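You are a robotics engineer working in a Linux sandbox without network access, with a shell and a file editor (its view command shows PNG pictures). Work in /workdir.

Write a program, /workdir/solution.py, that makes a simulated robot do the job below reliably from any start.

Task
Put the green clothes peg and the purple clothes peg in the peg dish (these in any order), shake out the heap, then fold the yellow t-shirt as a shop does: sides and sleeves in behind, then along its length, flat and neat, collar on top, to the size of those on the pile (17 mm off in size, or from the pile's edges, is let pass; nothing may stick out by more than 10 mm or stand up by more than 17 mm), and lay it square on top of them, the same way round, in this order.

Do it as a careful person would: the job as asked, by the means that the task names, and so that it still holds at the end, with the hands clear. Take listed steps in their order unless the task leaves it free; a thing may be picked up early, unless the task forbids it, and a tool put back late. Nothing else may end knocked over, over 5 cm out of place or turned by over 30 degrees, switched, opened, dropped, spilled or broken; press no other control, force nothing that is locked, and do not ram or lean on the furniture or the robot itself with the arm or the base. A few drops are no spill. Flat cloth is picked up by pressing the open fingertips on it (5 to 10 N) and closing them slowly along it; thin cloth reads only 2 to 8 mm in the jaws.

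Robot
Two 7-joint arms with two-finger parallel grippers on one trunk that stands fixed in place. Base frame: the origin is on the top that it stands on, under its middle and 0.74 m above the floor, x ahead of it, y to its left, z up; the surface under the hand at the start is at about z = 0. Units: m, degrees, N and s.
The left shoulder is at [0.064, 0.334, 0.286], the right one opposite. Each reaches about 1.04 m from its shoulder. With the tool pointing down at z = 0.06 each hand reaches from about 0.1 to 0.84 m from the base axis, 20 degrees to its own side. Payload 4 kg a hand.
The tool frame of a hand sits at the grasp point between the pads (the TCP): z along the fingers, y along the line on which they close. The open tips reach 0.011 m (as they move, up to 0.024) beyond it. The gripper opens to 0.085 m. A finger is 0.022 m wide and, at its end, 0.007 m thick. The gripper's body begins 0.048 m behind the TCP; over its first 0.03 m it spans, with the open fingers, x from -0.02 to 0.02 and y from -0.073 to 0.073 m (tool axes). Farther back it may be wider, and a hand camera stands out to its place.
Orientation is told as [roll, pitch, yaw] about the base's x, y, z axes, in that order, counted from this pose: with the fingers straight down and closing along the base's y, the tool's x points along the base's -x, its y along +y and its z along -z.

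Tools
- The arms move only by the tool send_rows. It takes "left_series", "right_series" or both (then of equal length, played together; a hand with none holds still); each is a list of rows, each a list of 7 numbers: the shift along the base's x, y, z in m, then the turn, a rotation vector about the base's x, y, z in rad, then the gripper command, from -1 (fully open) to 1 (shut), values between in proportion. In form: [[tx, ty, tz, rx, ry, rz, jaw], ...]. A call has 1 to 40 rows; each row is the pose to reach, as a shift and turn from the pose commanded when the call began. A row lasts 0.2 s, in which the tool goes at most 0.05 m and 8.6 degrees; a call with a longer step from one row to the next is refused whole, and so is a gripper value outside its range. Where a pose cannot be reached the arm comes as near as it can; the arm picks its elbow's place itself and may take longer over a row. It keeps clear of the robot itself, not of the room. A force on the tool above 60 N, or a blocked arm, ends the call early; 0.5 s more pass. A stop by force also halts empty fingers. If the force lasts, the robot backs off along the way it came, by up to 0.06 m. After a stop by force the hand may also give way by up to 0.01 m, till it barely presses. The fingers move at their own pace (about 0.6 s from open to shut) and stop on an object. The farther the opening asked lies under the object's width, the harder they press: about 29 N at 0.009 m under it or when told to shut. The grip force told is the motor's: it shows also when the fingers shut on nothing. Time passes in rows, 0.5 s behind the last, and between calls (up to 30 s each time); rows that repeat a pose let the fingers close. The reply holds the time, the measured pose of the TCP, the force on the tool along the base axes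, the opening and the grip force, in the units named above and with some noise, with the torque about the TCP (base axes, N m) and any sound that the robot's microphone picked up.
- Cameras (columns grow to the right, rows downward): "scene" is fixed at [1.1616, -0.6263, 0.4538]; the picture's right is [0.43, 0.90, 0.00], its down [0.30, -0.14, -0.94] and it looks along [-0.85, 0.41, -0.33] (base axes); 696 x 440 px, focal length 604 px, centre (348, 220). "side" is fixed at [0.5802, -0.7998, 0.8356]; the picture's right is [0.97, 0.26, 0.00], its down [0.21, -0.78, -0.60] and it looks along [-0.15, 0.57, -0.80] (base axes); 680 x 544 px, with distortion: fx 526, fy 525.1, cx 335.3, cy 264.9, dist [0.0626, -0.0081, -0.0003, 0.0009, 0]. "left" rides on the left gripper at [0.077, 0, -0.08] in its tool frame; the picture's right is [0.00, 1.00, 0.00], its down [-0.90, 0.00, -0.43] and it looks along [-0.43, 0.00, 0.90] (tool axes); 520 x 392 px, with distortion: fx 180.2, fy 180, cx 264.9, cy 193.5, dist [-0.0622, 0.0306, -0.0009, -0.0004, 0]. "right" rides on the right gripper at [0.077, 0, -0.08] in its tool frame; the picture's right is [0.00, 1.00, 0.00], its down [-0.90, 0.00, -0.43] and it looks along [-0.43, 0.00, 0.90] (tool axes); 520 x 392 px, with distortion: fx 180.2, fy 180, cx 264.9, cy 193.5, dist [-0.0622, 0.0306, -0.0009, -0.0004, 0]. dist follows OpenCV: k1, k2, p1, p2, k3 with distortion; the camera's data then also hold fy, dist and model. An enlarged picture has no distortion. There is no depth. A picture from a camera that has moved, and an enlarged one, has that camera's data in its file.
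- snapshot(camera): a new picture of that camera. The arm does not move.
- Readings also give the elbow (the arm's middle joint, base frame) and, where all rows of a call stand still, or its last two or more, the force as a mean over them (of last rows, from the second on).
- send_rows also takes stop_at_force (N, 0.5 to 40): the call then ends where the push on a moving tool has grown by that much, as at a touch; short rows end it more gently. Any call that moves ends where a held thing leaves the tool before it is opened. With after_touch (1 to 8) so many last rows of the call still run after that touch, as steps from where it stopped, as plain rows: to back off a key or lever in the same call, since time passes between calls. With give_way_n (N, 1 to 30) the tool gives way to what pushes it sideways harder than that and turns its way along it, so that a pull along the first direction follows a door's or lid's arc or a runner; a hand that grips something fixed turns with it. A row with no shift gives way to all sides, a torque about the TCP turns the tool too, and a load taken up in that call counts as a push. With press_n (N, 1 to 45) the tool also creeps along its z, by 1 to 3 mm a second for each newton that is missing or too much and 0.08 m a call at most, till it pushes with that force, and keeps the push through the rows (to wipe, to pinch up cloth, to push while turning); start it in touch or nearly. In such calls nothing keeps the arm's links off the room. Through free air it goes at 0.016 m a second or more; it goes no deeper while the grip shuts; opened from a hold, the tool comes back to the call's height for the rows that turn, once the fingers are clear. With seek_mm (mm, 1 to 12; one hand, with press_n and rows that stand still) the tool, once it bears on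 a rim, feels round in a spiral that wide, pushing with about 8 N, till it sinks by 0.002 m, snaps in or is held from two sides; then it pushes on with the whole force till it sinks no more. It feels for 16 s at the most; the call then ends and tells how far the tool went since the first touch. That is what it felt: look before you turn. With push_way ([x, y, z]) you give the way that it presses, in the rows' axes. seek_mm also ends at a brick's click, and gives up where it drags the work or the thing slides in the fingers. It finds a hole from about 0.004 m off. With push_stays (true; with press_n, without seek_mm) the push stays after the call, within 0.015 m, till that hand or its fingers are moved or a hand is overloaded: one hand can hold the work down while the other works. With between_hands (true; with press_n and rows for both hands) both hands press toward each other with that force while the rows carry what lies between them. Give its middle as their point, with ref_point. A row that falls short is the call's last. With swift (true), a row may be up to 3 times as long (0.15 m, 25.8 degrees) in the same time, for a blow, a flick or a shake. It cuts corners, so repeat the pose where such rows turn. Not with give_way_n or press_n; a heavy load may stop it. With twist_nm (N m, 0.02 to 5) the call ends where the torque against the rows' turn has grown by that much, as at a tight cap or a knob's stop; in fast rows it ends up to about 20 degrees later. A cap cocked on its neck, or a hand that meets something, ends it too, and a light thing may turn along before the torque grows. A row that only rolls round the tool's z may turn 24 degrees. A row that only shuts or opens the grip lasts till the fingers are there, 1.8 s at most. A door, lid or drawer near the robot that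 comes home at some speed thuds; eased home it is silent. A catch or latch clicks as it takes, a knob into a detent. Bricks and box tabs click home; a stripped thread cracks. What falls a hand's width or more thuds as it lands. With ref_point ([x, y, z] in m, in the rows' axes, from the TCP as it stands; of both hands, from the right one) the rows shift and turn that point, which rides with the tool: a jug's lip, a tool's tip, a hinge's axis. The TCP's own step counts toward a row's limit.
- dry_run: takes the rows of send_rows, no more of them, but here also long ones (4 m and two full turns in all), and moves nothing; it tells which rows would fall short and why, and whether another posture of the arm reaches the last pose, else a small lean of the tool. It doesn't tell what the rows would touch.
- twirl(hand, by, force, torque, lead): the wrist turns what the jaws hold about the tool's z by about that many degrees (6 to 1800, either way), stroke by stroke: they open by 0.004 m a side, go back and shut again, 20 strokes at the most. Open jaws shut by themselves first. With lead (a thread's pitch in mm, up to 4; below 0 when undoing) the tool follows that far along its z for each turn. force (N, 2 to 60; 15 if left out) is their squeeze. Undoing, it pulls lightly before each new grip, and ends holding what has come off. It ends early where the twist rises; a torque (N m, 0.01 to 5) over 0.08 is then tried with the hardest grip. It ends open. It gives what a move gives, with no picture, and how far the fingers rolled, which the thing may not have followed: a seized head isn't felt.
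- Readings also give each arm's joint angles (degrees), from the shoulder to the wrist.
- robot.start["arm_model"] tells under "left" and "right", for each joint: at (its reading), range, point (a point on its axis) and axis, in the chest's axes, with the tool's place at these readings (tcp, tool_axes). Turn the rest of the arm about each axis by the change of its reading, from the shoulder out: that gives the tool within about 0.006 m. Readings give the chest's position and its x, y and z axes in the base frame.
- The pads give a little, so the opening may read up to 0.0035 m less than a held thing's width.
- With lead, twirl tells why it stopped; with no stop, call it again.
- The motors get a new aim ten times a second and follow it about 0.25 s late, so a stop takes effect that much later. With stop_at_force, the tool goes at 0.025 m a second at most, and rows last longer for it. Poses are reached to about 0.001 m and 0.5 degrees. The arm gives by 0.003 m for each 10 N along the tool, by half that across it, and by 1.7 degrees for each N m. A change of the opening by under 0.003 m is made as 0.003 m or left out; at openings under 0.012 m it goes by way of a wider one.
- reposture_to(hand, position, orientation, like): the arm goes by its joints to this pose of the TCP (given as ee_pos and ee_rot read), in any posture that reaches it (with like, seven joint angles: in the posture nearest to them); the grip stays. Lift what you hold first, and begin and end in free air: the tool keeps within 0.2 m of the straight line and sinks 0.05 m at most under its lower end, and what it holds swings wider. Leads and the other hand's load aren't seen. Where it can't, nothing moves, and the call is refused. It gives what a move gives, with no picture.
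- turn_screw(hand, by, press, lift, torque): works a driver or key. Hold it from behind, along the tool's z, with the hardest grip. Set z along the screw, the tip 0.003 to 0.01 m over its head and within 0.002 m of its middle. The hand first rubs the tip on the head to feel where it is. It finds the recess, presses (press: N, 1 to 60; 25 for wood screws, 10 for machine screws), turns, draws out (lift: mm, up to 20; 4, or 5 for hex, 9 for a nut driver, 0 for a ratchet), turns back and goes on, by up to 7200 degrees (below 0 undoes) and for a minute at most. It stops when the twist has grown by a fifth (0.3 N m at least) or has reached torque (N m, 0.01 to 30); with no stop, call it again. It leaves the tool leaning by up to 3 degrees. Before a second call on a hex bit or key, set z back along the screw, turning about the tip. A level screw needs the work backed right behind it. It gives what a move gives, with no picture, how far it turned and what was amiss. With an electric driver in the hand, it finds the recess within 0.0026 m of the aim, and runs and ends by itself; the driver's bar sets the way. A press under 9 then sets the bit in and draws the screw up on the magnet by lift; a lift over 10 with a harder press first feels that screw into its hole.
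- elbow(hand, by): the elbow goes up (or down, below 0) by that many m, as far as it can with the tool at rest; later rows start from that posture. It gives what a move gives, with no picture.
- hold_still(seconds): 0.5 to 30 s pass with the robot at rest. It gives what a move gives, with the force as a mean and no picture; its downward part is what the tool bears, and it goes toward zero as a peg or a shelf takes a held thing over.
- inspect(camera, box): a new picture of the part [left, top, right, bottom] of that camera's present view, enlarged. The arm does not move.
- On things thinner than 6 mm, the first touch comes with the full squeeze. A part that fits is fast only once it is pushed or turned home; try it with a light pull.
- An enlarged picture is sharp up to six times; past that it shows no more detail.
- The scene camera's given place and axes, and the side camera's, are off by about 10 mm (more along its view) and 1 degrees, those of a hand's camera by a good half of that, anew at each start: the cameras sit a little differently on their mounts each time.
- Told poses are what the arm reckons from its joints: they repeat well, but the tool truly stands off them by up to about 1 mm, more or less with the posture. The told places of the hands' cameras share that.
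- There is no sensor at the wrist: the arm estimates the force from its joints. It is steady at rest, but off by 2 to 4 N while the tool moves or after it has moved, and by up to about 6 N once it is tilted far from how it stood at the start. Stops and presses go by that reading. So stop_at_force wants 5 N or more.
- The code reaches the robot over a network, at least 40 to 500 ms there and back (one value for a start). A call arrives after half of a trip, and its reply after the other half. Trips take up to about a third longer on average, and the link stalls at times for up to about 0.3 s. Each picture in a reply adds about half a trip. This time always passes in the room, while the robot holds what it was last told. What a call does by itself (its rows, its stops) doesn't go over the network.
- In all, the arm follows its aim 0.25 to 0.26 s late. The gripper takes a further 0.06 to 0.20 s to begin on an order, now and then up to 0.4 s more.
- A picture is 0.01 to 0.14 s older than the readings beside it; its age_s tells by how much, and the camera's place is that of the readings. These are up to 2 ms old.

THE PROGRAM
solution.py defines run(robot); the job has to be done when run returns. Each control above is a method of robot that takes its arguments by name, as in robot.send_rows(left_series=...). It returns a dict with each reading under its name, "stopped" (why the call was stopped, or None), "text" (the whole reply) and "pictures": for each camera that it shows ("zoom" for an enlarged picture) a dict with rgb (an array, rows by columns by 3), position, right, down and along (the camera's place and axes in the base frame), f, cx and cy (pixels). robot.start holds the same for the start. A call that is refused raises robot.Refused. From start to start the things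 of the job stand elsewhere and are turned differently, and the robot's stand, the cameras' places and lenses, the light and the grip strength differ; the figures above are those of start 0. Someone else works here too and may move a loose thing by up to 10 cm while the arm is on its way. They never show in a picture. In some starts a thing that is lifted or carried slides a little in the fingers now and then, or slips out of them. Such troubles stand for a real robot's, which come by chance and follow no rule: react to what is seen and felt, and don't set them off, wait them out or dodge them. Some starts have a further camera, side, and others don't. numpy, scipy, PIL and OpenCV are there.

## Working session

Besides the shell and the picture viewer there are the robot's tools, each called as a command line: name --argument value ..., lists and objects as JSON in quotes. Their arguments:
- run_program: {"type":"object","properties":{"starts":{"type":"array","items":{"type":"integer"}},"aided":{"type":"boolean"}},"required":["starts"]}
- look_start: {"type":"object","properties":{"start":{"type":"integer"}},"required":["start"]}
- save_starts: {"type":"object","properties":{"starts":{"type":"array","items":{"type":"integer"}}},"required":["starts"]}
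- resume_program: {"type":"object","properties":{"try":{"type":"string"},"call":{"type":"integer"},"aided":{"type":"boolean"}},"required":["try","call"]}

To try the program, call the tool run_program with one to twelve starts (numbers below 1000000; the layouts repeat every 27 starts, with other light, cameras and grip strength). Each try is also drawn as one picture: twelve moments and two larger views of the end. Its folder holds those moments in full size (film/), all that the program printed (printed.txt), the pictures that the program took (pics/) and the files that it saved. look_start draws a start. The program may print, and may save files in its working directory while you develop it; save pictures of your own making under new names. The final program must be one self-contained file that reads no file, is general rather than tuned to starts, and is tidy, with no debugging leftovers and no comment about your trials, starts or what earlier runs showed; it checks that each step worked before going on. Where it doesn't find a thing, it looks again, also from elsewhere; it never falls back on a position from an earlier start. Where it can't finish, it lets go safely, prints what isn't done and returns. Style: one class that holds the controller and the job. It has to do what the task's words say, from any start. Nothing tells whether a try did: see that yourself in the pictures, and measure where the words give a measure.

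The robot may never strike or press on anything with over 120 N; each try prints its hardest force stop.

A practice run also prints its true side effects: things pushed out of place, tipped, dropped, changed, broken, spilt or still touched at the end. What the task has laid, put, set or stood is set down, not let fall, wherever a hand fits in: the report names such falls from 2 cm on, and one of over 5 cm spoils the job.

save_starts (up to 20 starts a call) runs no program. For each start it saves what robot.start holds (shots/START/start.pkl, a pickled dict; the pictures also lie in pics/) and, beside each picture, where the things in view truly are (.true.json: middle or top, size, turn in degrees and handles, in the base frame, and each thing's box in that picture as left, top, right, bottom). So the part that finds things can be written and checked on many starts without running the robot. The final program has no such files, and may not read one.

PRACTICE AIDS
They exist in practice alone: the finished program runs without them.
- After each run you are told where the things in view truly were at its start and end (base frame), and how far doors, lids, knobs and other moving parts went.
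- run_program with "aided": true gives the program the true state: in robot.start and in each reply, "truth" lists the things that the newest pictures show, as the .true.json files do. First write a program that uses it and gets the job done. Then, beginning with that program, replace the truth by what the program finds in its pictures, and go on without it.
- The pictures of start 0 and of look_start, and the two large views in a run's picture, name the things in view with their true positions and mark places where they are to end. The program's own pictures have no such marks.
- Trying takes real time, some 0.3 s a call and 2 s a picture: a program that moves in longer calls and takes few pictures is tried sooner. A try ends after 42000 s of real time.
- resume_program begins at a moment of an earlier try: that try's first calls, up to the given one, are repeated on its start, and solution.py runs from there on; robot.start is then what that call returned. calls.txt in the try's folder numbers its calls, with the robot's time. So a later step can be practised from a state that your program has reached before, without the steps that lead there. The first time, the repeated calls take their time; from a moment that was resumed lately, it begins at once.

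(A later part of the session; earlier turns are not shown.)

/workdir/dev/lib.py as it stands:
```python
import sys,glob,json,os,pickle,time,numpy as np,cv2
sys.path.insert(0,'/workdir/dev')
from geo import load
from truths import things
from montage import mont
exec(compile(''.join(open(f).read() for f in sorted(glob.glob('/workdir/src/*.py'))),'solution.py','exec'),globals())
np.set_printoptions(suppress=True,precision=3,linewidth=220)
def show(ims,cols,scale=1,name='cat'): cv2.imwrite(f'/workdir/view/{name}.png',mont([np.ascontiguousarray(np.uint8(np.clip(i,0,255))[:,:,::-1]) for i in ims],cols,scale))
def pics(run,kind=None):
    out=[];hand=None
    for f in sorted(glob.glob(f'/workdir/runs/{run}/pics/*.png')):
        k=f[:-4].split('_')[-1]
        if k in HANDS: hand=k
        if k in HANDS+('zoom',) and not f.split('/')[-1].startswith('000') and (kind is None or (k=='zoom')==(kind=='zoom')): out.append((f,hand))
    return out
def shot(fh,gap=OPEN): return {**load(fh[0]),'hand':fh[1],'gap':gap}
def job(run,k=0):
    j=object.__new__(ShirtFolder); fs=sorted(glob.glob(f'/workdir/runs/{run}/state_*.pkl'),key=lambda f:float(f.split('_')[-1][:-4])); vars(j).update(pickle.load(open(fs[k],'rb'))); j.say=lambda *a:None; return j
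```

View /workdir/view/cat.png

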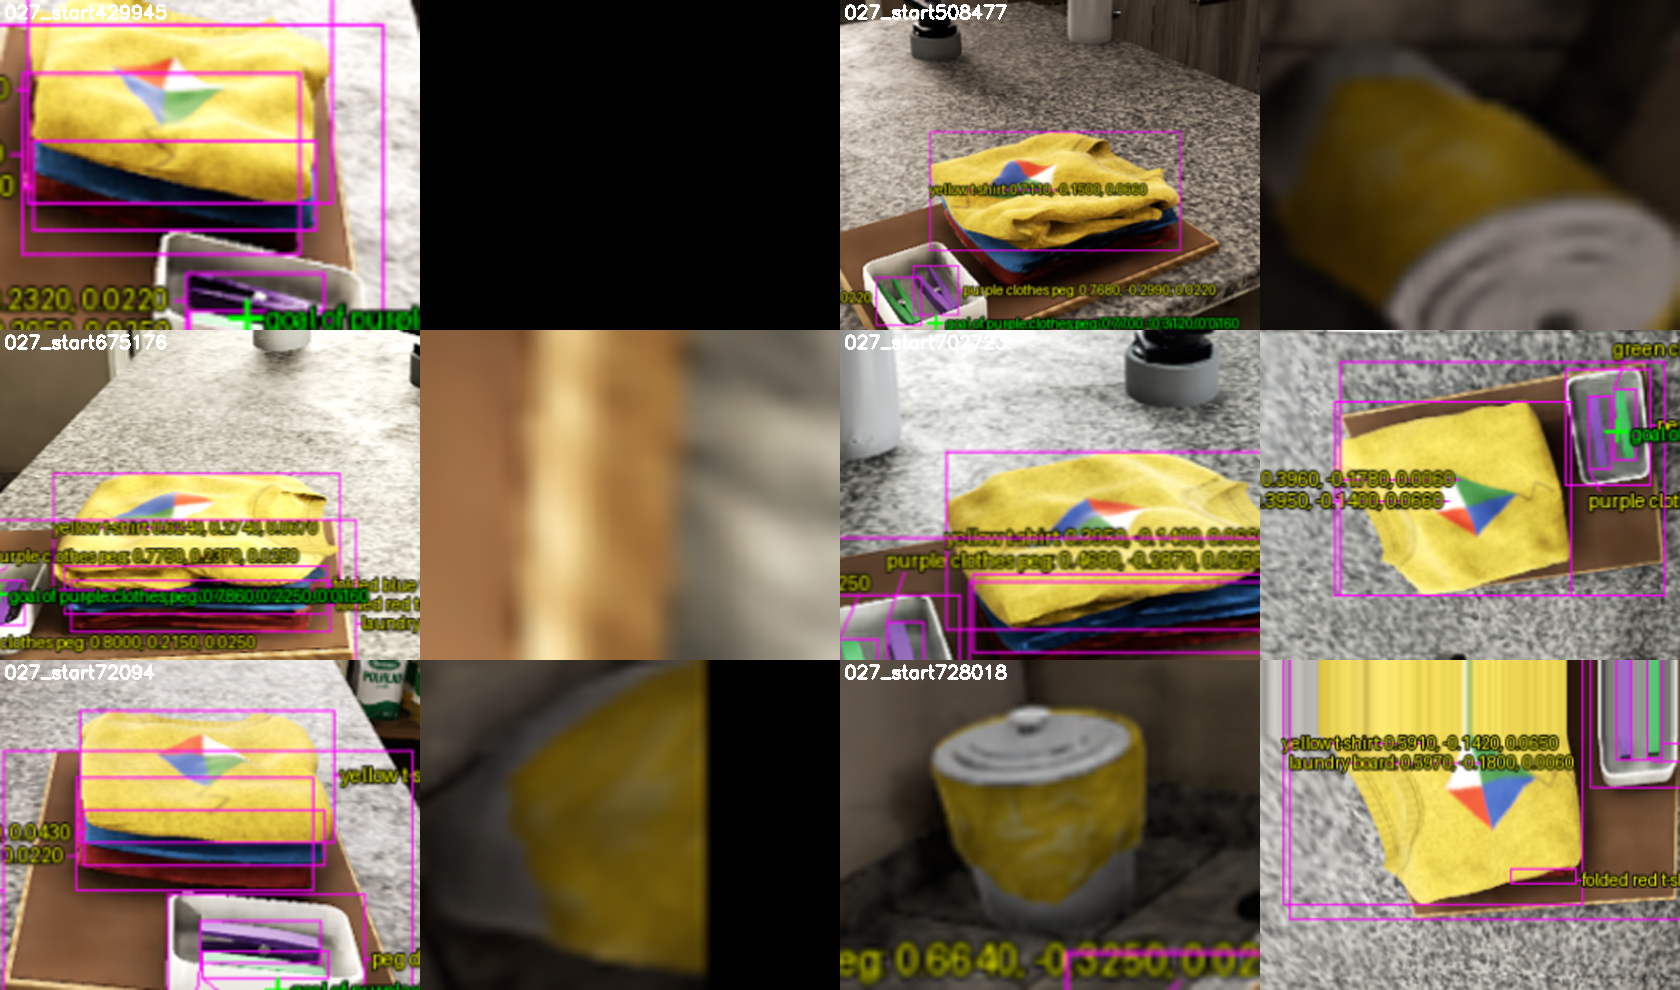

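run_program --starts '[232280,33392,1197,129611,587239,519676]' --aided false

```text
start 232280: the program ran to its end; ended at 575 s after 291 calls; force stops 0; side effects: none; picture: runs/028_start232280/film.png
truly, at the start (base frame, m): green clothes peg middle [0.252, -0.296, 0.018], turned 133.0 degrees; peg dish top [0.422, -0.315, 0.016], turned 169.0 degrees; purple clothes peg middle [0.322, -0.296, 0.021], turned -11.0 degrees; yellow t-shirt middle [0.297, 0.238, 0.032], its own corners (two of the hem, then the upper outer ends) [[0.313, 0.16, 0.001], [0.295, 0.23, 0.001], [0.388, 0.3, 0.001], [0.229, 0.172, 0.001]], the middle of its top edge [0.308, 0.324, 0.005], 21% lying open; peg dish middle [0.422, -0.315, 0.027], turned -11.0 degrees; folded blue t-shirt middle [0.402, -0.127, 0.043], turned -10.0 degrees; laundry board middle [0.39, -0.177, 0.006], turned -11.0 degrees; folded red t-shirt middle [0.408, -0.12, 0.022], turned -12.0 degrees
truly, at the end (base frame, m): green clothes peg middle [0.424, -0.295, 0.022], turned 45.0 degrees; peg dish top [0.422, -0.313, 0.016], turned 169.0 degrees; purple clothes peg middle [0.419, -0.328, 0.025], turned -100.0 degrees; yellow t-shirt middle [0.398, -0.134, 0.065], its own corners (two of the hem, then the upper outer ends) [[0.382, -0.03, 0.06], [0.445, -0.064, 0.056], [0.36, -0.078, 0.07], [0.441, -0.112, 0.071]], the middle of its top edge [0.408, -0.02, 0.055], 28% lying open; peg dish middle [0.422, -0.313, 0.027], turned -11.0 degrees; folded blue t-shirt middle [0.402, -0.127, 0.043], turned -10.0 degrees; laundry board middle [0.39, -0.177, 0.006], turned -11.0 degrees; folded red t-shirt middle [0.408, -0.12, 0.022], turned -12.0 degrees
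The shirt lies on the pile, its edges within 7 mm of the others and flat to 7 mm.

start 33392: the program ran to its end; ended at 544 s after 271 calls; force stops 0; side effects: none; picture: runs/028_start33392/film.png
truly, at the start (base frame, m): green clothes peg middle [0.097, -0.642, 0.018], turned -66.0 degrees; peg dish top [0.212, -0.704, 0.016], turned 144.0 degrees; purple clothes peg middle [0.154, -0.649, 0.018], turned 129.0 degrees; yellow t-shirt middle [0.544, -0.288, 0.032], its own corners (two of the hem, then the upper outer ends) [[0.49, -0.346, 0.001], [0.537, -0.29, 0.001], [0.648, -0.327, 0.001], [0.452, -0.269, 0.001]], the middle of its top edge [0.622, -0.248, 0.005], 21% lying open; peg dish middle [0.212, -0.704, 0.027], turned -36.0 degrees; laundry board middle [0.243, -0.566, 0.006], turned -36.0 degrees; folded blue t-shirt middle [0.275, -0.525, 0.043], turned -35.0 degrees; folded red t-shirt middle [0.275, -0.513, 0.022], turned -37.0 degrees
truly, at the end (base frame, m): green clothes peg middle [0.224, -0.69, 0.022], turned 20.0 degrees; peg dish top [0.213, -0.703, 0.016], turned 145.0 degrees; purple clothes peg middle [0.205, -0.714, 0.022], turned -84.0 degrees; yellow t-shirt middle [0.257, -0.546, 0.065], its own corners (two of the hem, then the upper outer ends) [[0.278, -0.442, 0.055], [0.348, -0.509, 0.057], [0.275, -0.493, 0.064], [0.312, -0.558, 0.062]], the middle of its top edge [0.297, -0.43, 0.068], 28% lying open; folded blue t-shirt middle [0.275, -0.526, 0.043], turned -35.0 degrees; folded red t-shirt middle [0.275, -0.513, 0.022], turned -37.0 degrees
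The shirt lies on the pile, its edges within 10 mm of the others and flat to 10 mm.

start 1197: the program ran to its end; ended at 514 s after 263 calls; force stops 0; side effects: none; picture: runs/028_start1197/film.png
truly, at the start (base frame, m): green clothes peg middle [0.394, -0.302, 0.021], turned 1.0 degrees; peg dish top [0.546, -0.3, 0.016], turned -179.0 degrees; purple clothes peg middle [0.444, -0.301, 0.021], turned 1.0 degrees; yellow t-shirt middle [0.475, 0.261, 0.032], its own corners (two of the hem, then the upper outer ends) [[0.455, 0.184, 0.001], [0.47, 0.255, 0.001], [0.584, 0.277, 0.001], [0.385, 0.232, 0.001]], the middle of its top edge [0.523, 0.334, 0.005], 21% lying open; folded blue t-shirt middle [0.488, -0.119, 0.043], turned 2.0 degrees; folded red t-shirt middle [0.486, -0.111, 0.022], turned 0.0 degrees; laundry board middle [0.487, -0.171, 0.006], turned 1.0 degrees; peg dish middle [0.546, -0.3, 0.027], turned 1.0 degrees
truly, at the end (base frame, m): green clothes peg middle [0.545, -0.315, 0.025], turned -85.0 degrees; peg dish top [0.545, -0.298, 0.016], turned -180.0 degrees; purple clothes peg middle [0.548, -0.283, 0.025], turned 90.0 degrees; yellow t-shirt middle [0.482, -0.135, 0.066], its own corners (two of the hem, then the upper outer ends) [[0.437, -0.047, 0.055], [0.511, -0.05, 0.063], [0.445, -0.099, 0.069], [0.525, -0.103, 0.064]], the middle of its top edge [0.485, -0.009, 0.055], 29% lying open; peg dish middle [0.545, -0.298, 0.027], turned 0.0 degrees; folded blue t-shirt middle [0.488, -0.119, 0.043], turned 2.0 degrees; laundry board middle [0.487, -0.171, 0.006], turned 1.0 degrees; folded red t-shirt middle [0.486, -0.111, 0.022], turned 0.0 degrees
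The shirt lies on the pile, its edges within 7 mm of the others and flat to 6 mm.

start 129611: the program ran to its end; ended at 514 s after 244 calls; force stops 0; side effects: none; picture: runs/028_start129611/film.png
truly, at the start (base frame, m): green clothes peg middle [0.4, -0.311, 0.018], turned -143.0 degrees; peg dish top [0.56, -0.336, 0.016], turned 175.0 degrees; purple clothes peg middle [0.459, -0.328, 0.021], turned -5.0 degrees; yellow t-shirt middle [0.402, 0.225, 0.032], its own corners (two of the hem, then the upper outer ends) [[0.422, 0.148, 0.001], [0.4, 0.218, 0.001], [0.49, 0.293, 0.001], [0.337, 0.156, 0.001]], the middle of its top edge [0.409, 0.312, 0.005], 20% lying open; peg dish middle [0.56, -0.336, 0.027], turned -5.0 degrees; folded blue t-shirt middle [0.52, -0.151, 0.043], turned -4.0 degrees; laundry board middle [0.514, -0.202, 0.006], turned -5.0 degrees; folded red t-shirt middle [0.523, -0.144, 0.022], turned -5.0 degrees
truly, at the end (base frame, m): green clothes peg middle [0.561, -0.312, 0.022], turned 59.0 degrees; peg dish top [0.56, -0.331, 0.016], turned 175.0 degrees; purple clothes peg middle [0.556, -0.344, 0.025], turned -95.0 degrees; yellow t-shirt middle [0.516, -0.168, 0.066], its own corners (two of the hem, then the upper outer ends) [[0.499, -0.088, 0.057], [0.557, -0.096, 0.056], [0.484, -0.121, 0.071], [0.557, -0.139, 0.063]], the middle of its top edge [0.526, -0.039, 0.055], 28% lying open; folded blue t-shirt middle [0.52, -0.151, 0.043], turned -4.0 degrees; peg dish middle [0.56, -0.331, 0.027], turned -5.0 degrees; laundry board middle [0.514, -0.202, 0.006], turned -5.0 degrees; folded red t-shirt middle [0.523, -0.144, 0.022], turned -5.0 degrees
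The shirt lies on the pile, its edges within 3 mm of the others and flat to 11 mm.

start 587239: the program ran to its end; ended at 482 s after 239 calls; force stops 0; side effects: none; picture: runs/028_start587239/film.png
truly, at the start (base frame, m): green clothes peg middle [0.142, -0.53, 0.018], turned 147.0 degrees; peg dish top [0.261, -0.613, 0.016], turned 140.0 degrees; purple clothes peg middle [0.183, -0.547, 0.021], turned -40.0 degrees; yellow t-shirt middle [0.543, -0.145, 0.032], its own corners (two of the hem, then the upper outer ends) [[0.497, -0.211, 0.001], [0.536, -0.149, 0.001], [0.651, -0.167, 0.001], [0.448, -0.141, 0.001]], the middle of its top edge [0.612, -0.093, 0.005], 20% lying open; peg dish middle [0.261, -0.613, 0.027], turned -40.0 degrees; laundry board middle [0.301, -0.477, 0.006], turned -40.0 degrees
truly, at the end (base frame, m): green clothes peg middle [0.27, -0.595, 0.022], turned 148.0 degrees; peg dish top [0.261, -0.611, 0.016], turned 139.0 degrees; purple clothes peg middle [0.252, -0.622, 0.025], turned 50.0 degrees; yellow t-shirt middle [0.316, -0.455, 0.066], its own corners (two of the hem, then the upper outer ends) [[0.351, -0.376, 0.055], [0.396, -0.407, 0.058], [0.302, -0.395, 0.076], [0.364, -0.446, 0.071]], the middle of its top edge [0.393, -0.359, 0.055], 27% lying open; folded blue t-shirt middle [0.335, -0.439, 0.043], turned -39.0 degrees; folded red t-shirt middle [0.338, -0.428, 0.022], turned -41.0 degrees; laundry board middle [0.301, -0.477, 0.006], turned -40.0 degrees
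The shirt lies on the pile, its edges within 9 mm of the others and flat to 7 mm.

start 519676: the program ran to its end; ended at 643 s after 278 calls; force stops 0; side effects: none; picture: runs/028_start519676/film.png
truly, at the start (base frame, m): green clothes peg middle [0.285, -0.321, 0.018], turned 142.0 degrees; peg dish top [0.458, -0.322, 0.016], turned 175.0 degrees; purple clothes peg middle [0.356, -0.314, 0.021], turned -5.0 degrees; yellow t-shirt middle [0.302, 0.253, 0.032], its own corners (two of the hem, then the upper outer ends) [[0.296, 0.174, 0.001], [0.298, 0.247, 0.001], [0.407, 0.288, 0.001], [0.218, 0.209, 0.001]], the middle of its top edge [0.337, 0.333, 0.005], 21% lying open; peg dish middle [0.458, -0.322, 0.027], turned -5.0 degrees; folded blue t-shirt middle [0.417, -0.137, 0.043], turned -4.0 degrees; laundry board middle [0.411, -0.188, 0.006], turned -5.0 degrees; folded red t-shirt middle [0.42, -0.13, 0.022], turned -5.0 degrees
truly, at the end (base frame, m): green clothes peg middle [0.457, -0.302, 0.022], turned 59.0 degrees; peg dish top [0.458, -0.32, 0.016], turned 176.0 degrees; purple clothes peg middle [0.457, -0.334, 0.025], turned -94.0 degrees; yellow t-shirt middle [0.416, -0.149, 0.065], its own corners (two of the hem, then the upper outer ends) [[0.384, -0.056, 0.059], [0.436, -0.055, 0.061], [0.351, -0.13, 0.063], [0.437, -0.132, 0.068]], the middle of its top edge [0.437, -0.031, 0.055], 26% lying open; peg dish middle [0.458, -0.32, 0.027], turned -4.0 degrees; folded blue t-shirt middle [0.417, -0.137, 0.043], turned -4.0 degrees; laundry board middle [0.411, -0.188, 0.006], turned -5.0 degrees; folded red t-shirt middle [0.42, -0.13, 0.022], turned -5.0 degrees
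The shirt lies on the pile, its edges within 6 mm of the others and flat to 5 mm.
```

```bash
cd /workdir; cmp solution.py dev/final_027.py && echo same; ls runs/028_start232280; ls runs/028_start232280/pics | wc -l; cd dev; time python3 ends2.py 028_start232280:0.402,-0.127,-10 028_start33392:0.275,-0.526,-35 028_start1197:0.488,-0.119,2 028_start129611:0.52,-0.151,-4 028_start587239:0.335,-0.439,-39 028_start519676:0.417,-0.137,-4
```

```text
same
calls.txt
film
film.png
pics
printed.txt
solution.py
172
028_start33392 cal 1286 edges(l,b,r,t) [12. 13.  1. -2.] size [202. 240.] thick med 20 max 31
028_start232280 cal 1130 edges(l,b,r,t) [ 8. -2. -2.  4.] size [195. 231.] thick med 23 max 30
028_start129611 cal 1469 edges(l,b,r,t) [ 4.  2. -0.  4.] size [193. 235.] thick med 19 max 32
028_start1197 cal 1445 edges(l,b,r,t) [ 9.  4. -4.  1.] size [194. 234.] thick med 22 max 28
028_start587239 cal 1456 edges(l,b,r,t) [ 6. 11. -9. -7.] size [186. 233.] thick med 23 max 30
028_start519676 cal 844 edges(l,b,r,t) [-5.  2. -5. -3.] size [179. 228.] thick med 24 max 29
real	0m19.551s
user	0m26.676s
sys	0m1.301s
```

View /workdir/view/cat.png

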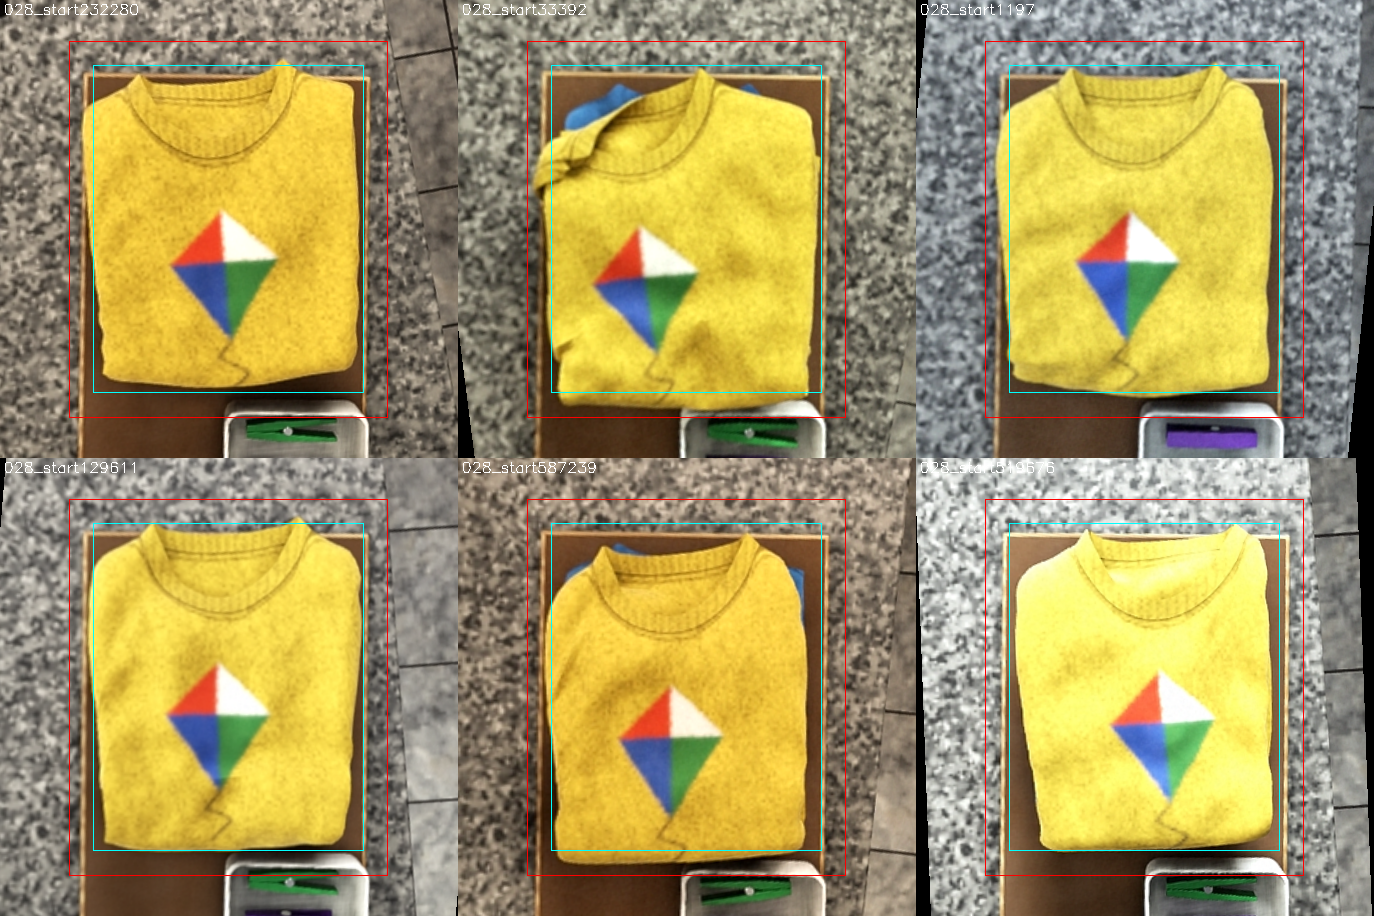

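View /workdir/view/relief.png

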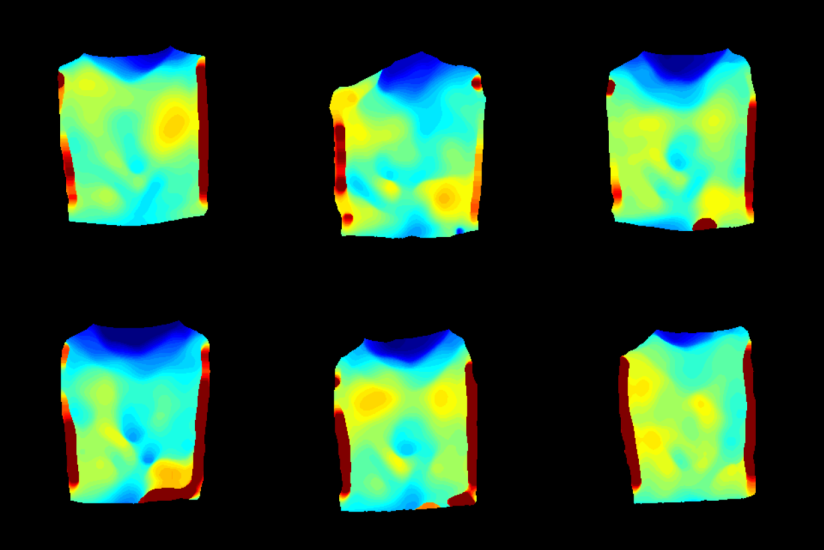

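```bash
cd /workdir/dev; cat seq.py; python3 seq.py 028_start33392 100; python3 juts.py '028_*'
```

```text
"""seq.py run: top views of the shirt in each zoom picture of a final-build run"""
from lib import *
run=sys.argv[1]; first=int(sys.argv[2]) if len(sys.argv)>2 else 100
fix,_,_=calibrate([(h,shot((f,h))) for f,h in pics(run,'plain')[:12]])
out=[]
for f,h in pics(run,'zoom'):
    n=int(f.split('/')[-1][:3])
    if n<first: continue
    P=shot((f,h)); cells=raster((.35,0),.9,.004); c,seen=top_view(P,fix[h],cells,.01)
    m=largest(opened(tinted(c/np.median(c[seen],0).mean(),'yellow'),1))
    if m.sum()<500: continue
    cells=raster(cells[m].mean(0),.28,.0012); c,seen=top_view(P,fix[h],cells,.01)
    im=np.ascontiguousarray(np.uint8(np.clip(c/np.percentile(c,99)*255,0,255))[::-1]); cv2.putText(im,str(n),(3,16),0,.6,(255,255,255),2); out.append(im)
show(out,4,.8)
028_start1197 [186. 231.] juts [3. 4.] [[90, 90, 91, 91, 92, 92, 93, 94, 95, 95, 93, 89], [90, 90, 91, 90, 92, 93, 94, 95, 96, 95, 92, 90]]
028_start129611 [183. 231.] juts [4. 3.] [[85, 86, 87, 88, 89, 91, 93, 94, 94, 94, 93, 90], [85, 87, 87, 88, 88, 90, 92, 93, 94, 94, 94, 93]]
028_start232280 [188. 226.] juts [1. 1.] [[89, 90, 91, 92, 92, 94, 94, 94, 94, 94, 94, 93], [89, 89, 91, 91, 93, 94, 94, 94, 94, 94, 94, 95]]
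028_start33392 [190. 236.] juts [6. 4.] [[86, 93, 94, 94, 94, 95, 95, 96, 100, 99, 94, 61], [91, 91, 92, 94, 94, 95, 96, 94, 96, 98, 93, 91]]
028_start519676 [173. 222.] juts [3. 1.] [[80, 80, 82, 84, 85, 86, 87, 87, 88, 87, 85, 80], [82, 82, 82, 84, 85, 86, 87, 86, 87, 87, 87, 87]]
028_start587239 [180. 227.] juts [3. 3.] [[89, 89, 88, 89, 90, 92, 92, 92, 91, 90, 88, 78], [86, 88, 88, 90, 91, 91, 91, 93, 93, 88, 87, 82]]
```

```bash
cd /workdir; wc -l src/*; sed -n 1,420p solution.py
```

```text
   60 src/a_head.py
  197 src/b_arms.py
  208 src/c_vision.py
  263 src/d_things.py
  359 src/e_job.py
  495 src/f_cloth.py
   44 src/y_dev.py
   60 src/z_run.py
 1686 total
"""Puts two pegs in their dish, spreads a heaped t-shirt, folds it and lays it on the pile."""
import itertools
import re
from collections import namedtuple
from contextlib import suppress

import cv2
import numpy as np
from scipy import ndimage
from scipy.optimize import least_squares
from scipy.spatial.transform import Rotation


# ---------------------------------------------------------------- plane geometry

CORNERS = np.array([[-1, -1], [1, -1], [1, 1], [-1, 1]]) / 2


def unit(v):
    return np.asarray(v, float) / max(np.linalg.norm(v), 1e-9)


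def heading(v):
    return np.degrees(np.arctan2(v[1], v[0]))


def toward(angle):
    return np.array([np.cos(np.radians(angle)), np.sin(np.radians(angle))])


def wrap(angle):
    return (angle + 180) % 360 - 180


def outer(frame, points):
    """From a frame (x, y, heading of its y axis) to the base."""
    return frame[:2] + np.asarray(points, float) @ [toward(frame[2] - 90), toward(frame[2])]


def inner(frame, points):
    """From the base to a frame."""
    return (np.asarray(points, float) - frame[:2]) @ np.transpose([toward(frame[2] - 90), toward(frame[2])])


def moved(frame, x=0.0, y=0.0, turn=0.0):
    return np.array([*outer(frame, (x, y)), frame[2] + turn])


def box_distance(frame, size, points):
    """How far points lie outside a rectangle round the frame's origin; below 0 inside."""
    over = np.abs(inner(frame, points)) - np.asarray(size) / 2
    return np.linalg.norm(np.maximum(over, 0), axis=-1) + np.minimum(over.max(-1), 0)


def tight_box(points):
    """Frame and size of the least rectangle round points, its y axis along the longer side."""
    centre, size, turn = cv2.minAreaRect(np.float32(points * 1000))
    return np.array([*np.divide(centre, 1000), turn + 90 * (size[0] < size[1])]), np.sort(size) / 1000


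# ---------------------------------------------------------------- the arms
# A pose is [fingertip x, y, z, lean toward x, lean toward y, yaw, opening], in m and degrees.

HANDS = ('left', 'right')
SHOULDER = {'left': np.array([0.06, 0.33, 0.286]), 'right': np.array([0.06, -0.33, 0.286])}
UPPER_ARM, FOREARM, HAND = 0.421, 0.314, 0.333
OPEN = 0.085
LENS = np.array([0.077, 0, -0.091])     # a hand's camera, in tool axes from the open fingertips
# Balls (x, y, z, radius) that enclose a hand, in tool axes from the fingertips, and the trunk.
HAND_BALLS = np.array([[0, 0, -0.035, 0.022], [0, 0.032, -0.08, 0.026], [0, -0.032, -0.08, 0.026],
                       [0, 0, -0.125, 0.042], [0, 0, -0.18, 0.045], [0, 0, -0.25, 0.047], [0, 0, -0.325, 0.058],
                       [0.08, 0, -0.108, 0.028], [-0.055, 0.025, -0.175, 0.024], [-0.055, -0.025, -0.175, 0.024]])
TRUNK_BALLS = np.array([[-0.1 * z, 0, z, 0.058 if z < 0.1 else 0.038] for z in np.arange(0.03, 0.9, 0.06)]
                       + [[0.06, y, z, 0.05 if z < 0.2 else 0.062]
                          for y in (-0.33, 0.33) for z in (0.04, 0.12, 0.2, 0.286)])
ELBOW = len(HAND_BALLS) + 3     # the elbow's place among the balls of an arm
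LEANS = np.array([(x, y) for x in range(-48, 49, 6) for y in range(-48, 49, 6) if np.hypot(x, y) < 50]
                 + [toward(angle) * lean for angle in range(0, 360, 15) for lean in (56, 64)])


def pose(xy, z, closing, gap=0.0, lean=(0, 0)):
    """A pose whose fingers close along the heading `closing`."""
    return np.array([xy[0], xy[1], z, lean[0], lean[1], closing - 90, gap], float)


def changed(p, shift=(0, 0, 0), **new):
    p = p.copy()
    p[:3] += shift
    for name, value in new.items():
        p[dict(xy=slice(0, 2), z=2, lean=slice(3, 5), yaw=5, gap=6)[name]] = value
    return p


REST = {'left': pose((0.40, 0.30), 0.34, 270, OPEN), 'right': pose((0.40, -0.30), 0.34, 270, OPEN)}
ASIDE = {'left': changed(REST['left'], xy=(0.30, 0.42)), 'right': changed(REST['right'], xy=(0.30, -0.42))}


def turn_of(p):
    zero = np.zeros(p.shape[:-1])
    return (Rotation.from_rotvec(np.stack([p[..., 4], -p[..., 3], zero], -1), degrees=True)
            * Rotation.from_rotvec(np.stack([zero, zero, p[..., 5]], -1), degrees=True))


def tool_axes(p):
    return turn_of(p).as_matrix() * [-1, 1, -1]


def tip_reach(gap):
    """How far the fingertips stand beyond the TCP at this opening."""
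    return np.interp(gap, [0, 0.02, 0.04, 0.06, OPEN], [0.0243, 0.0236, 0.0215, 0.0179, 0.011])


def tcp_of(p):
    return p[:3] - tool_axes(p)[:, 2] * tip_reach(p[6])


def resting(p, z):
    """The pose raised or lowered till the lowest corner of its fingertips is at height z."""
    return changed(p, z=z + np.abs(tool_axes(p)[2, :2]) @ [0.011, p[6] / 2 + 0.004])


def roll_of(hand, p):
    """The wrist's roll from the middle of its range."""
    return p[..., 5] - 180 - heading((p[..., :2] - SHOULDER[hand][:2]).T)


def shortfall(lack):
    """What is lacking, and a little for coming close to lacking something."""
    return np.maximum(lack, 0) + 0.06 * np.clip(lack + 0.02, 0, 0.02)


def overlap(a, b):
    """By how much two sets of balls lack their clearance."""
    apart = np.linalg.norm(a[..., :, None, :3] - b[..., None, :, :3], axis=-1) - a[..., :, None, 3] - b[..., None, :, 3]
    return shortfall(0.02 - apart.min((-1, -2)))


def arm_model(hand, poses):
    """How far each pose is from what the arm can do (m), and the balls that enclose the arm there."""
    axes, shoulder = tool_axes(poses), SHOULDER[hand]
    wrist = poses[:, :3] - HAND * axes[:, :, 2]
    out = wrist - shoulder
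    far, level = np.linalg.norm(out, axis=1), np.hypot(out[:, 0], out[:, 1]) + 1e-9
    pitch = np.arctan2(out[:, 2], level) + np.arccos(
        np.clip((far ** 2 + UPPER_ARM ** 2 - FOREARM ** 2) / (2 * far * UPPER_ARM), -1, 1))
    elbow = shoulder + UPPER_ARM * np.c_[out[:, :2] * (np.cos(pitch) / level)[:, None], np.sin(pitch)]
    forearm = (wrist - elbow) / np.linalg.norm(wrist - elbow, axis=1)[:, None]
    bend = np.degrees(np.arccos(np.clip((forearm * axes[:, :, 2]).sum(1), -1, 1)))
    hinge = np.cross(forearm, axes[:, :, 2])
    hinge *= (np.sign(hinge[:, 1] * out[:, 0] - hinge[:, 0] * out[:, 1]) / (np.linalg.norm(hinge, axis=1) + 1e-9))[:, None]
    roll = np.degrees(np.arccos(np.clip(-(hinge * axes[:, :, 1]).sum(1), -1, 1)))
    links = ([wrist + (elbow - wrist) * k for k in (0.25, 0.5, 0.75, 1)]
             + [elbow + (shoulder - elbow) * k for k in (0.2, 0.4, 0.6)])
    centres = np.concatenate([poses[:, None, :3] + HAND_BALLS[:, :3] @ axes.transpose(0, 2, 1), np.stack(links, 1)], 1)
    radii = np.r_[HAND_BALLS[:, 3], 0.045, 0.045, 0.048, 0.06, 0.048, 0.048, 0.048]
    balls = np.concatenate([centres, np.broadcast_to(radii[:, None], centres.shape[:2] + (1,))], 2)
    lack = np.array([far - 0.714, 0.26 - far, 0.138 - level, 0.002 * (bend - 108), 0.002 * (12 - bend),
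                     0.002 * (roll - 160), 0.002 * (np.hypot(*poses[:, 3:5].T) - 54),
                     0.012 - (centres[:, 1:, 2] - radii[1:]).min(1)])
    return shortfall(lack).sum(0) + 2.5 * overlap(balls, TRUNK_BALLS), balls


def ease(poses, firm=False):
    """Cost and poses with the least leans that let the hands be there together. Firm: keep both fingertips level."""
    best = {}
    for hand, p in poses.items():
        tries = np.tile(p, (len(LEANS), 1))
        tries[:, 3:5] += LEANS @ [toward(p[5] + 90), toward(p[5])]
        lack, balls = arm_model(hand, tries)
        cost = (40 * lack + (1 + firm) * (np.hypot(*LEANS.T) / 400 + (LEANS ** 2).sum(1) / 20000)
                + firm * np.abs(LEANS[:, 0]) / 15)
        keep = np.argsort(cost)[:40]
        best[hand] = tries[keep], cost[keep], balls[keep]
    if len(best) == 1:
        return best[hand][1][0], {hand: best[hand][0][0]}
    (left, left_cost, left_balls), (right, right_cost, right_balls) = best['left'], best['right']
    cost = left_cost[:, None] + right_cost
    if overlap(left_balls[0], right_balls[0]):
        cost += 40 * overlap(left_balls[:, None], right_balls[None])
    i, j = np.unravel_index(cost.argmin(), cost.shape)
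    return cost[i, j], {'left': left[i], 'right': right[j]}


def between(path, step=0.04, turn=10):
    """A path (a list of poses by hand) cut into steps."""
    dense = [path[0]]
    for a, b in zip(path, path[1:]):
        count = 1 + int(max(max(np.linalg.norm(b[h][:3] - a[h][:3]) / step,
                                np.linalg.norm(b[h][3:6] - a[h][3:6]) / turn) for h in a))
        dense += [{h: a[h] + (b[h] - a[h]) * k / count for h in a} for k in range(1, count + 1)]
    return dense


def strain(path):
    """By how much the arms fall short or come too near each other at each step along a path."""
    dense = between(path)
    arms = [arm_model(hand, np.array([step[hand] for step in dense])) for hand in dense[0]]
    return sum(arm[0] for arm in arms) + (overlap(arms[0][1], arms[1][1]) if len(arms) > 1 else 0)


def share(tracks, hands=HANDS, firm=(0,), flips=(0, 180)):
    """Cost and path of the easiest way to give each track (a list of poses) to a hand."""
    best = np.inf, None
    for names in itertools.permutations(hands, len(tracks)):
        for turns in itertools.product(flips, repeat=len(tracks)):
            given = {hand: np.array(track) for hand, track in zip(names, tracks)}
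            for (hand, track), turn in zip(given.items(), turns):
                roll = roll_of(hand, track[0])
                track[:, 5] += wrap(roll + turn) - roll
            roll = [np.abs(roll_of(hand, track)).max() for hand, track in given.items()]
            far = sum(np.linalg.norm(track[0, :3] - SHOULDER[hand]) for hand, track in given.items())
            cost, path = sum(roll) / 5000 + (max(roll) > 175) * 100 + far / 5 * (len(tracks) == 1), []
            for k in range(len(tracks[0])):
                if cost >= best[0]:
                    break
                more, poses = ease({hand: track[k] for hand, track in given.items()}, k in firm)
                cost, path = cost + more, path + [poses]
            else:
                best = min(best, (cost + 40 * strain(path).max(), path), key=lambda found: found[0])
    return best


def handiness(pairs):
    """Roughly how far the two arms are from being at each of many pairs of poses, the better way round (m)."""
    arms = {(hand, k, turn): arm_model(hand, pairs[:, k] + [0, 0, 0, 0, 0, turn, 0])
            for hand, k, turn in itertools.product(HANDS, (0, 1), (0, 180))}
    ways = [(arms['left', k, a], arms['right', 1 - k, b]) for k, a, b in itertools.product((0, 1), (0, 180), (0, 180))]
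    return np.min([left[0] + right[0] + overlap(left[1], right[1]) for left, right in ways], 0)


def carry(track):
    """Cost and path of the easiest way for one hand to follow a track while what it holds stays level."""
    best = np.inf, None
    for hand, turn in itertools.product(HANDS, (0, 180)):
        poses = np.array(track)
        poses[:, 5] += wrap(roll_of(hand, poses[0]) + turn) - roll_of(hand, poses[0])
        tries = np.repeat(poses[:, None], len(LEANS), 1)
        for p in tries:
            p[:, 3:5] = LEANS @ [toward(p[0, 5] + 90), toward(p[0, 5])] / 2
        roll = np.abs(roll_of(hand, poses)).max()
        cost = (sum(40 * arm_model(hand, p)[0] for p in tries) + np.hypot(*LEANS.T) / 400 + np.abs(LEANS[:, 0]) / 200
                + roll / 5000 + (roll > 165) * 100)
        best = min(best, (cost.min(), [{hand: p} for p in tries[:, cost.argmin()]]), key=lambda found: found[0])
    return best


def viewpoints(hand, point, distance):
    """Poses from which the clear part of the hand's picture is centred on a point, and how awkward each is."""
    out = heading(point[:2] - SHOULDER[hand][:2])
    poses = np.array([pose((0, 0), 0, out + yaw + 90, OPEN, toward(out) * tilt + toward(out + yaw + 180) * 8)
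                      for yaw in range(30, 331, 15) for tilt in range(-24, 50, 4)])
    axes = tool_axes(poses)
    sight = axes @ unit([-0.14, 0, 1])
    poses[:, :3] = point - distance * sight - axes @ LENS
    return poses, 40 * arm_model(hand, poses)[0] + np.degrees(np.arccos(np.clip(-sight[:, 2], -1, 1))) / 100


# ---------------------------------------------------------------- pictures


def camera_of(picture, fix):
    """Place and axes of a camera, put right by a shift and a turn in its own axes."""
    axes = np.array([picture['right'], picture['down'], picture['along']], float)
    return picture['position'] + fix[:3] @ axes, Rotation.from_rotvec(fix[3:]).as_matrix() @ axes


def raster(centre, half, cell):
    """The base's x and y at each cell of a square map."""
    steps = np.arange(-half, half, cell)
    return np.stack(np.meshgrid(centre[0] + steps, centre[1] + steps), -1)


def top_view(picture, fix, cells, z):
    """What a picture shows at the cells of a map at height z, and where it shows anything."""
    place, axes = camera_of(picture, fix)
    rays = (np.dstack([cells, np.full(cells.shape[:2], z)]) - place) @ axes.T
    x, y = (rays[..., k] / np.maximum(rays[..., 2], 1e-3) for k in (0, 1))
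    fingers = (y > 0.11 + 0.8 * picture['gap']) & (np.abs(x) < 0.28 + 7 * picture['gap'])
    seen = (np.abs(x) < 1.5) & (y > -1.2) & (y < 0.33) & ~fingers
    x, y = x * seen, y * seen
    if picture.get('dist') is not None:
        k1, k2, p1, p2, k3 = picture['dist']
        r = x * x + y * y
        x, y = x * k + 2 * p1 * x * y + p2 * (r + 2 * x * x), y * k + p1 * (r + 2 * y * y) + 2 * p2 * x * y
    u, v = picture['cx'] - 0.5 + picture['f'] * x, picture['cy'] - 0.5 + picture.get('fy', picture['f']) * y
    rows, columns = picture['rgb'].shape[:2]
    seen &= (u > 1) & (v > 1) & (u < columns - 2) & (v < rows - 2)
    colour = cv2.remap(np.float32(picture['rgb']), np.float32(u), np.float32(v), cv2.INTER_LINEAR)
    return colour * seen[..., None], seen


def blur(image, sigma):
    return cv2.GaussianBlur(np.float32(image), (0, 0), sigma)


def disc(radius):
    return cv2.getStructuringElement(cv2.MORPH_ELLIPSE, (2 * radius + 1,) * 2)


def opened(mask, radius):
    return cv2.morphologyEx(np.uint8(mask), cv2.MORPH_OPEN, disc(radius)) > 0


def closed(mask, radius):
    return cv2.morphologyEx(np.uint8(mask), cv2.MORPH_CLOSE, disc(radius)) > 0


def largest(mask):
    labels, count = ndimage.label(mask)
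    return labels == 1 + np.bincount(labels.ravel())[1:].argmax() if count else mask


def grain(colour, seen):
    """The fine texture of a top view, of equal contrast everywhere."""
    grey = np.log(colour.mean(2) + 8)
    fine = blur(grey, 0.8) - blur(grey, 3)
    return np.float32(fine / np.sqrt(blur(fine ** 2, 8) + 1e-4) * (cv2.erode(np.uint8(seen), disc(5)) > 0))


def grain_matches(a, b, half=12, reach=14):
    """Cells (column, row) of two grain maps that show the same spot."""
    found, edge = [], half + reach
    for row, column in itertools.product(range(edge, len(a) - edge, 2 * half), repeat=2):
        patch = a[row - half:row + half, column - half:column + half]
        if not patch.all() or not b[row, column]:
            continue
        score = cv2.matchTemplate(b[row - edge:row + edge, column - edge:column + edge], patch, cv2.TM_CCORR_NORMED)
        j, i = np.unravel_index(score.argmax(), score.shape)
        if score[j, i] > 0.55 and min(i, j) > 0 and max(i, j) < 2 * reach and np.sort(score, None)[-25] < 0.5 * score[j, i]:
            peak = [(v[0] - v[2]) / (2 * (v[0] - 2 * v[1] + v[2])) for v in (score[j, i - 1:i + 2], score[j - 1:j + 2, i])]
            found.append([column, row, column + i - reach + peak[0], row + j - reach + peak[1]])
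    return np.reshape(found, (-1, 2, 2))


def calibrate(shots, cell=0.002):
    """The fixes of the hands' cameras under which all their pictures of the counter agree."""
    cells, fixes = raster((0.35, 0), 0.6, cell), np.zeros((2, 6))
    for _ in range(2):
        grains = [grain(*top_view(picture, fixes[HANDS.index(hand)], cells, 0)) for hand, picture in shots]
        sights = []
        for pair in itertools.combinations(range(len(shots)), 2):
            spots = cells[0, 0] + (grain_matches(grains[pair[0]], grains[pair[1]]) - 0.5) * cell
            for side, (hand, picture) in enumerate(shots[k] for k in pair):
                place, axes = camera_of(picture, fixes[HANDS.index(hand)])
                sights.append((HANDS.index(hand), picture, (np.c_[spots[:, side], np.zeros(len(spots))] - place) @ axes.T))

        def misfit(values):
            hits = []
            for k, picture, rays in sights:
                place, axes = camera_of(picture, values.reshape(2, 6)[k])
                rays = rays @ axes
                hits.append(place[:2] - rays[:, :2] * place[2] / rays[:, 2:])
            return np.r_[(np.vstack(hits[::2]) - np.vstack(hits[1::2])).ravel(), values * 0.05]

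        fit = least_squares(misfit, fixes.ravel(), loss='cauchy', f_scale=0.001)
        fixes = fit.x.reshape(2, 6)
    errors = np.abs(fit.fun[:-12])
    return dict(zip(HANDS, fixes)), int((errors < 0.002).sum() // 2), np.median(errors) if len(errors) else 1.0


def find_counter(views, cells):
    """Frame and size of the rectangle in which the grain of the top views agrees, and the cells where it is bare."""
    grains, frame = [grain(colour, seen) for colour, seen in views], np.zeros(3)
    for _ in range(2):
        even, odd = toward(2 * frame[2])        # this derivative leaves out lines that run with the counter's edges
        specks = np.float32([even * cv2.Sobel(g, -1, 1, 1) + odd * (cv2.Sobel(g, -1, 0, 2) - cv2.Sobel(g, -1, 2, 0)) / 2
                             for g in grains])
        power, others = (specks ** 2).sum(0), (specks != 0).sum(0) - 1
        agree = blur(specks.sum(0) ** 2 - power, 3) / (blur(others * power, 3) + 1)
        bare = opened(agree > 0.25, 4)
        bare &= largest(cv2.dilate(np.uint8(bare), disc(10)) > 0)
        frame, size = tight_box(cells[bare])
    return frame, size - 0.012, bare


def relief(pictures, fix, cells, levels):
    """At each cell of a map, the level at which the grain of two pictures from one camera agrees best."""
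    agree = [blur(np.multiply(*(grain(*top_view(picture, fix, cells, z)) for picture in pictures)), 6) for z in levels]
    return ndimage.median_filter(levels[ndimage.gaussian_filter1d(agree, 1, axis=0).argmax(0)], 19)


def humps(points, height, level):
    """The five highest points that stand above a level and lie a finger's width apart."""
    found, height = [], height.copy()
    while height.max() > level and len(found) < 5:
        top = points[height == height.max()]
        found.append(top[len(top) // 2])
        height[np.linalg.norm(points - found[-1], axis=1) < 0.025] = 0
    return found


def tinted(colour, name):
    """Where a top view, balanced so that the counter is grey, has this colour."""
    r, g, b = np.moveaxis(blur(colour, 0.7) + 0.02, 2, 0)
    return {'yellow': ((b < g * np.clip(0.22 + 0.37 * g, 0.55, 0.8)) & (g > r * (0.45 + 0.5 * b / g))
                       & (g < 1.12 * r) & (g > 0.22)),
            'blue': (r < 0.62 * b) & (g > 1.25 * r) & (b > 1.1 * g) & (b > 0.2),
            'green': (r < 0.7 * g) & (b < 0.8 * g) & (g > 0.25),
            'purple': (g < 0.68 * b) & (r > 1.2 * g) & (r < 0.95 * b) & (b > 0.25),
            'red': (g < 0.5 * r) & (b < 0.55 * r) & (r > 0.3)}[name]


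def straighten(frame, points, band):
    """Frame and size of a four-sided patch: its y axis midway between the long sides, its origin in the middle."""
    for _ in range(3):
        x, y = inner(frame, points).T
        levels = np.linspace(*(y.min() + np.ptp(y) * np.array(band)), 12)
        sides = np.array([np.percentile(x[np.abs(y - level) < 0.005], (0.5, 99.5)) for level in levels])
        slope, middle = np.polyfit(levels, sides.mean(1), 1)
        frame = moved(frame, middle, (y.min() + y.max()) / 2, -np.degrees(np.arctan(slope)))
    return frame, np.array([np.median(np.diff(sides)), np.ptp(y)])


def find_pile(points):
    """Frame of the pile's top, its y axis toward the collar, whose tips stand out from that end."""
    frame, size = straighten(tight_box(points)[0], points, (0.15, 0.8))
    y = inner(frame, points)[:, 1]
    if (y > size[1] / 2 - 0.012).sum() > (y < 0.012 - size[1] / 2).sum():
        frame = moved(frame, turn=180)
```

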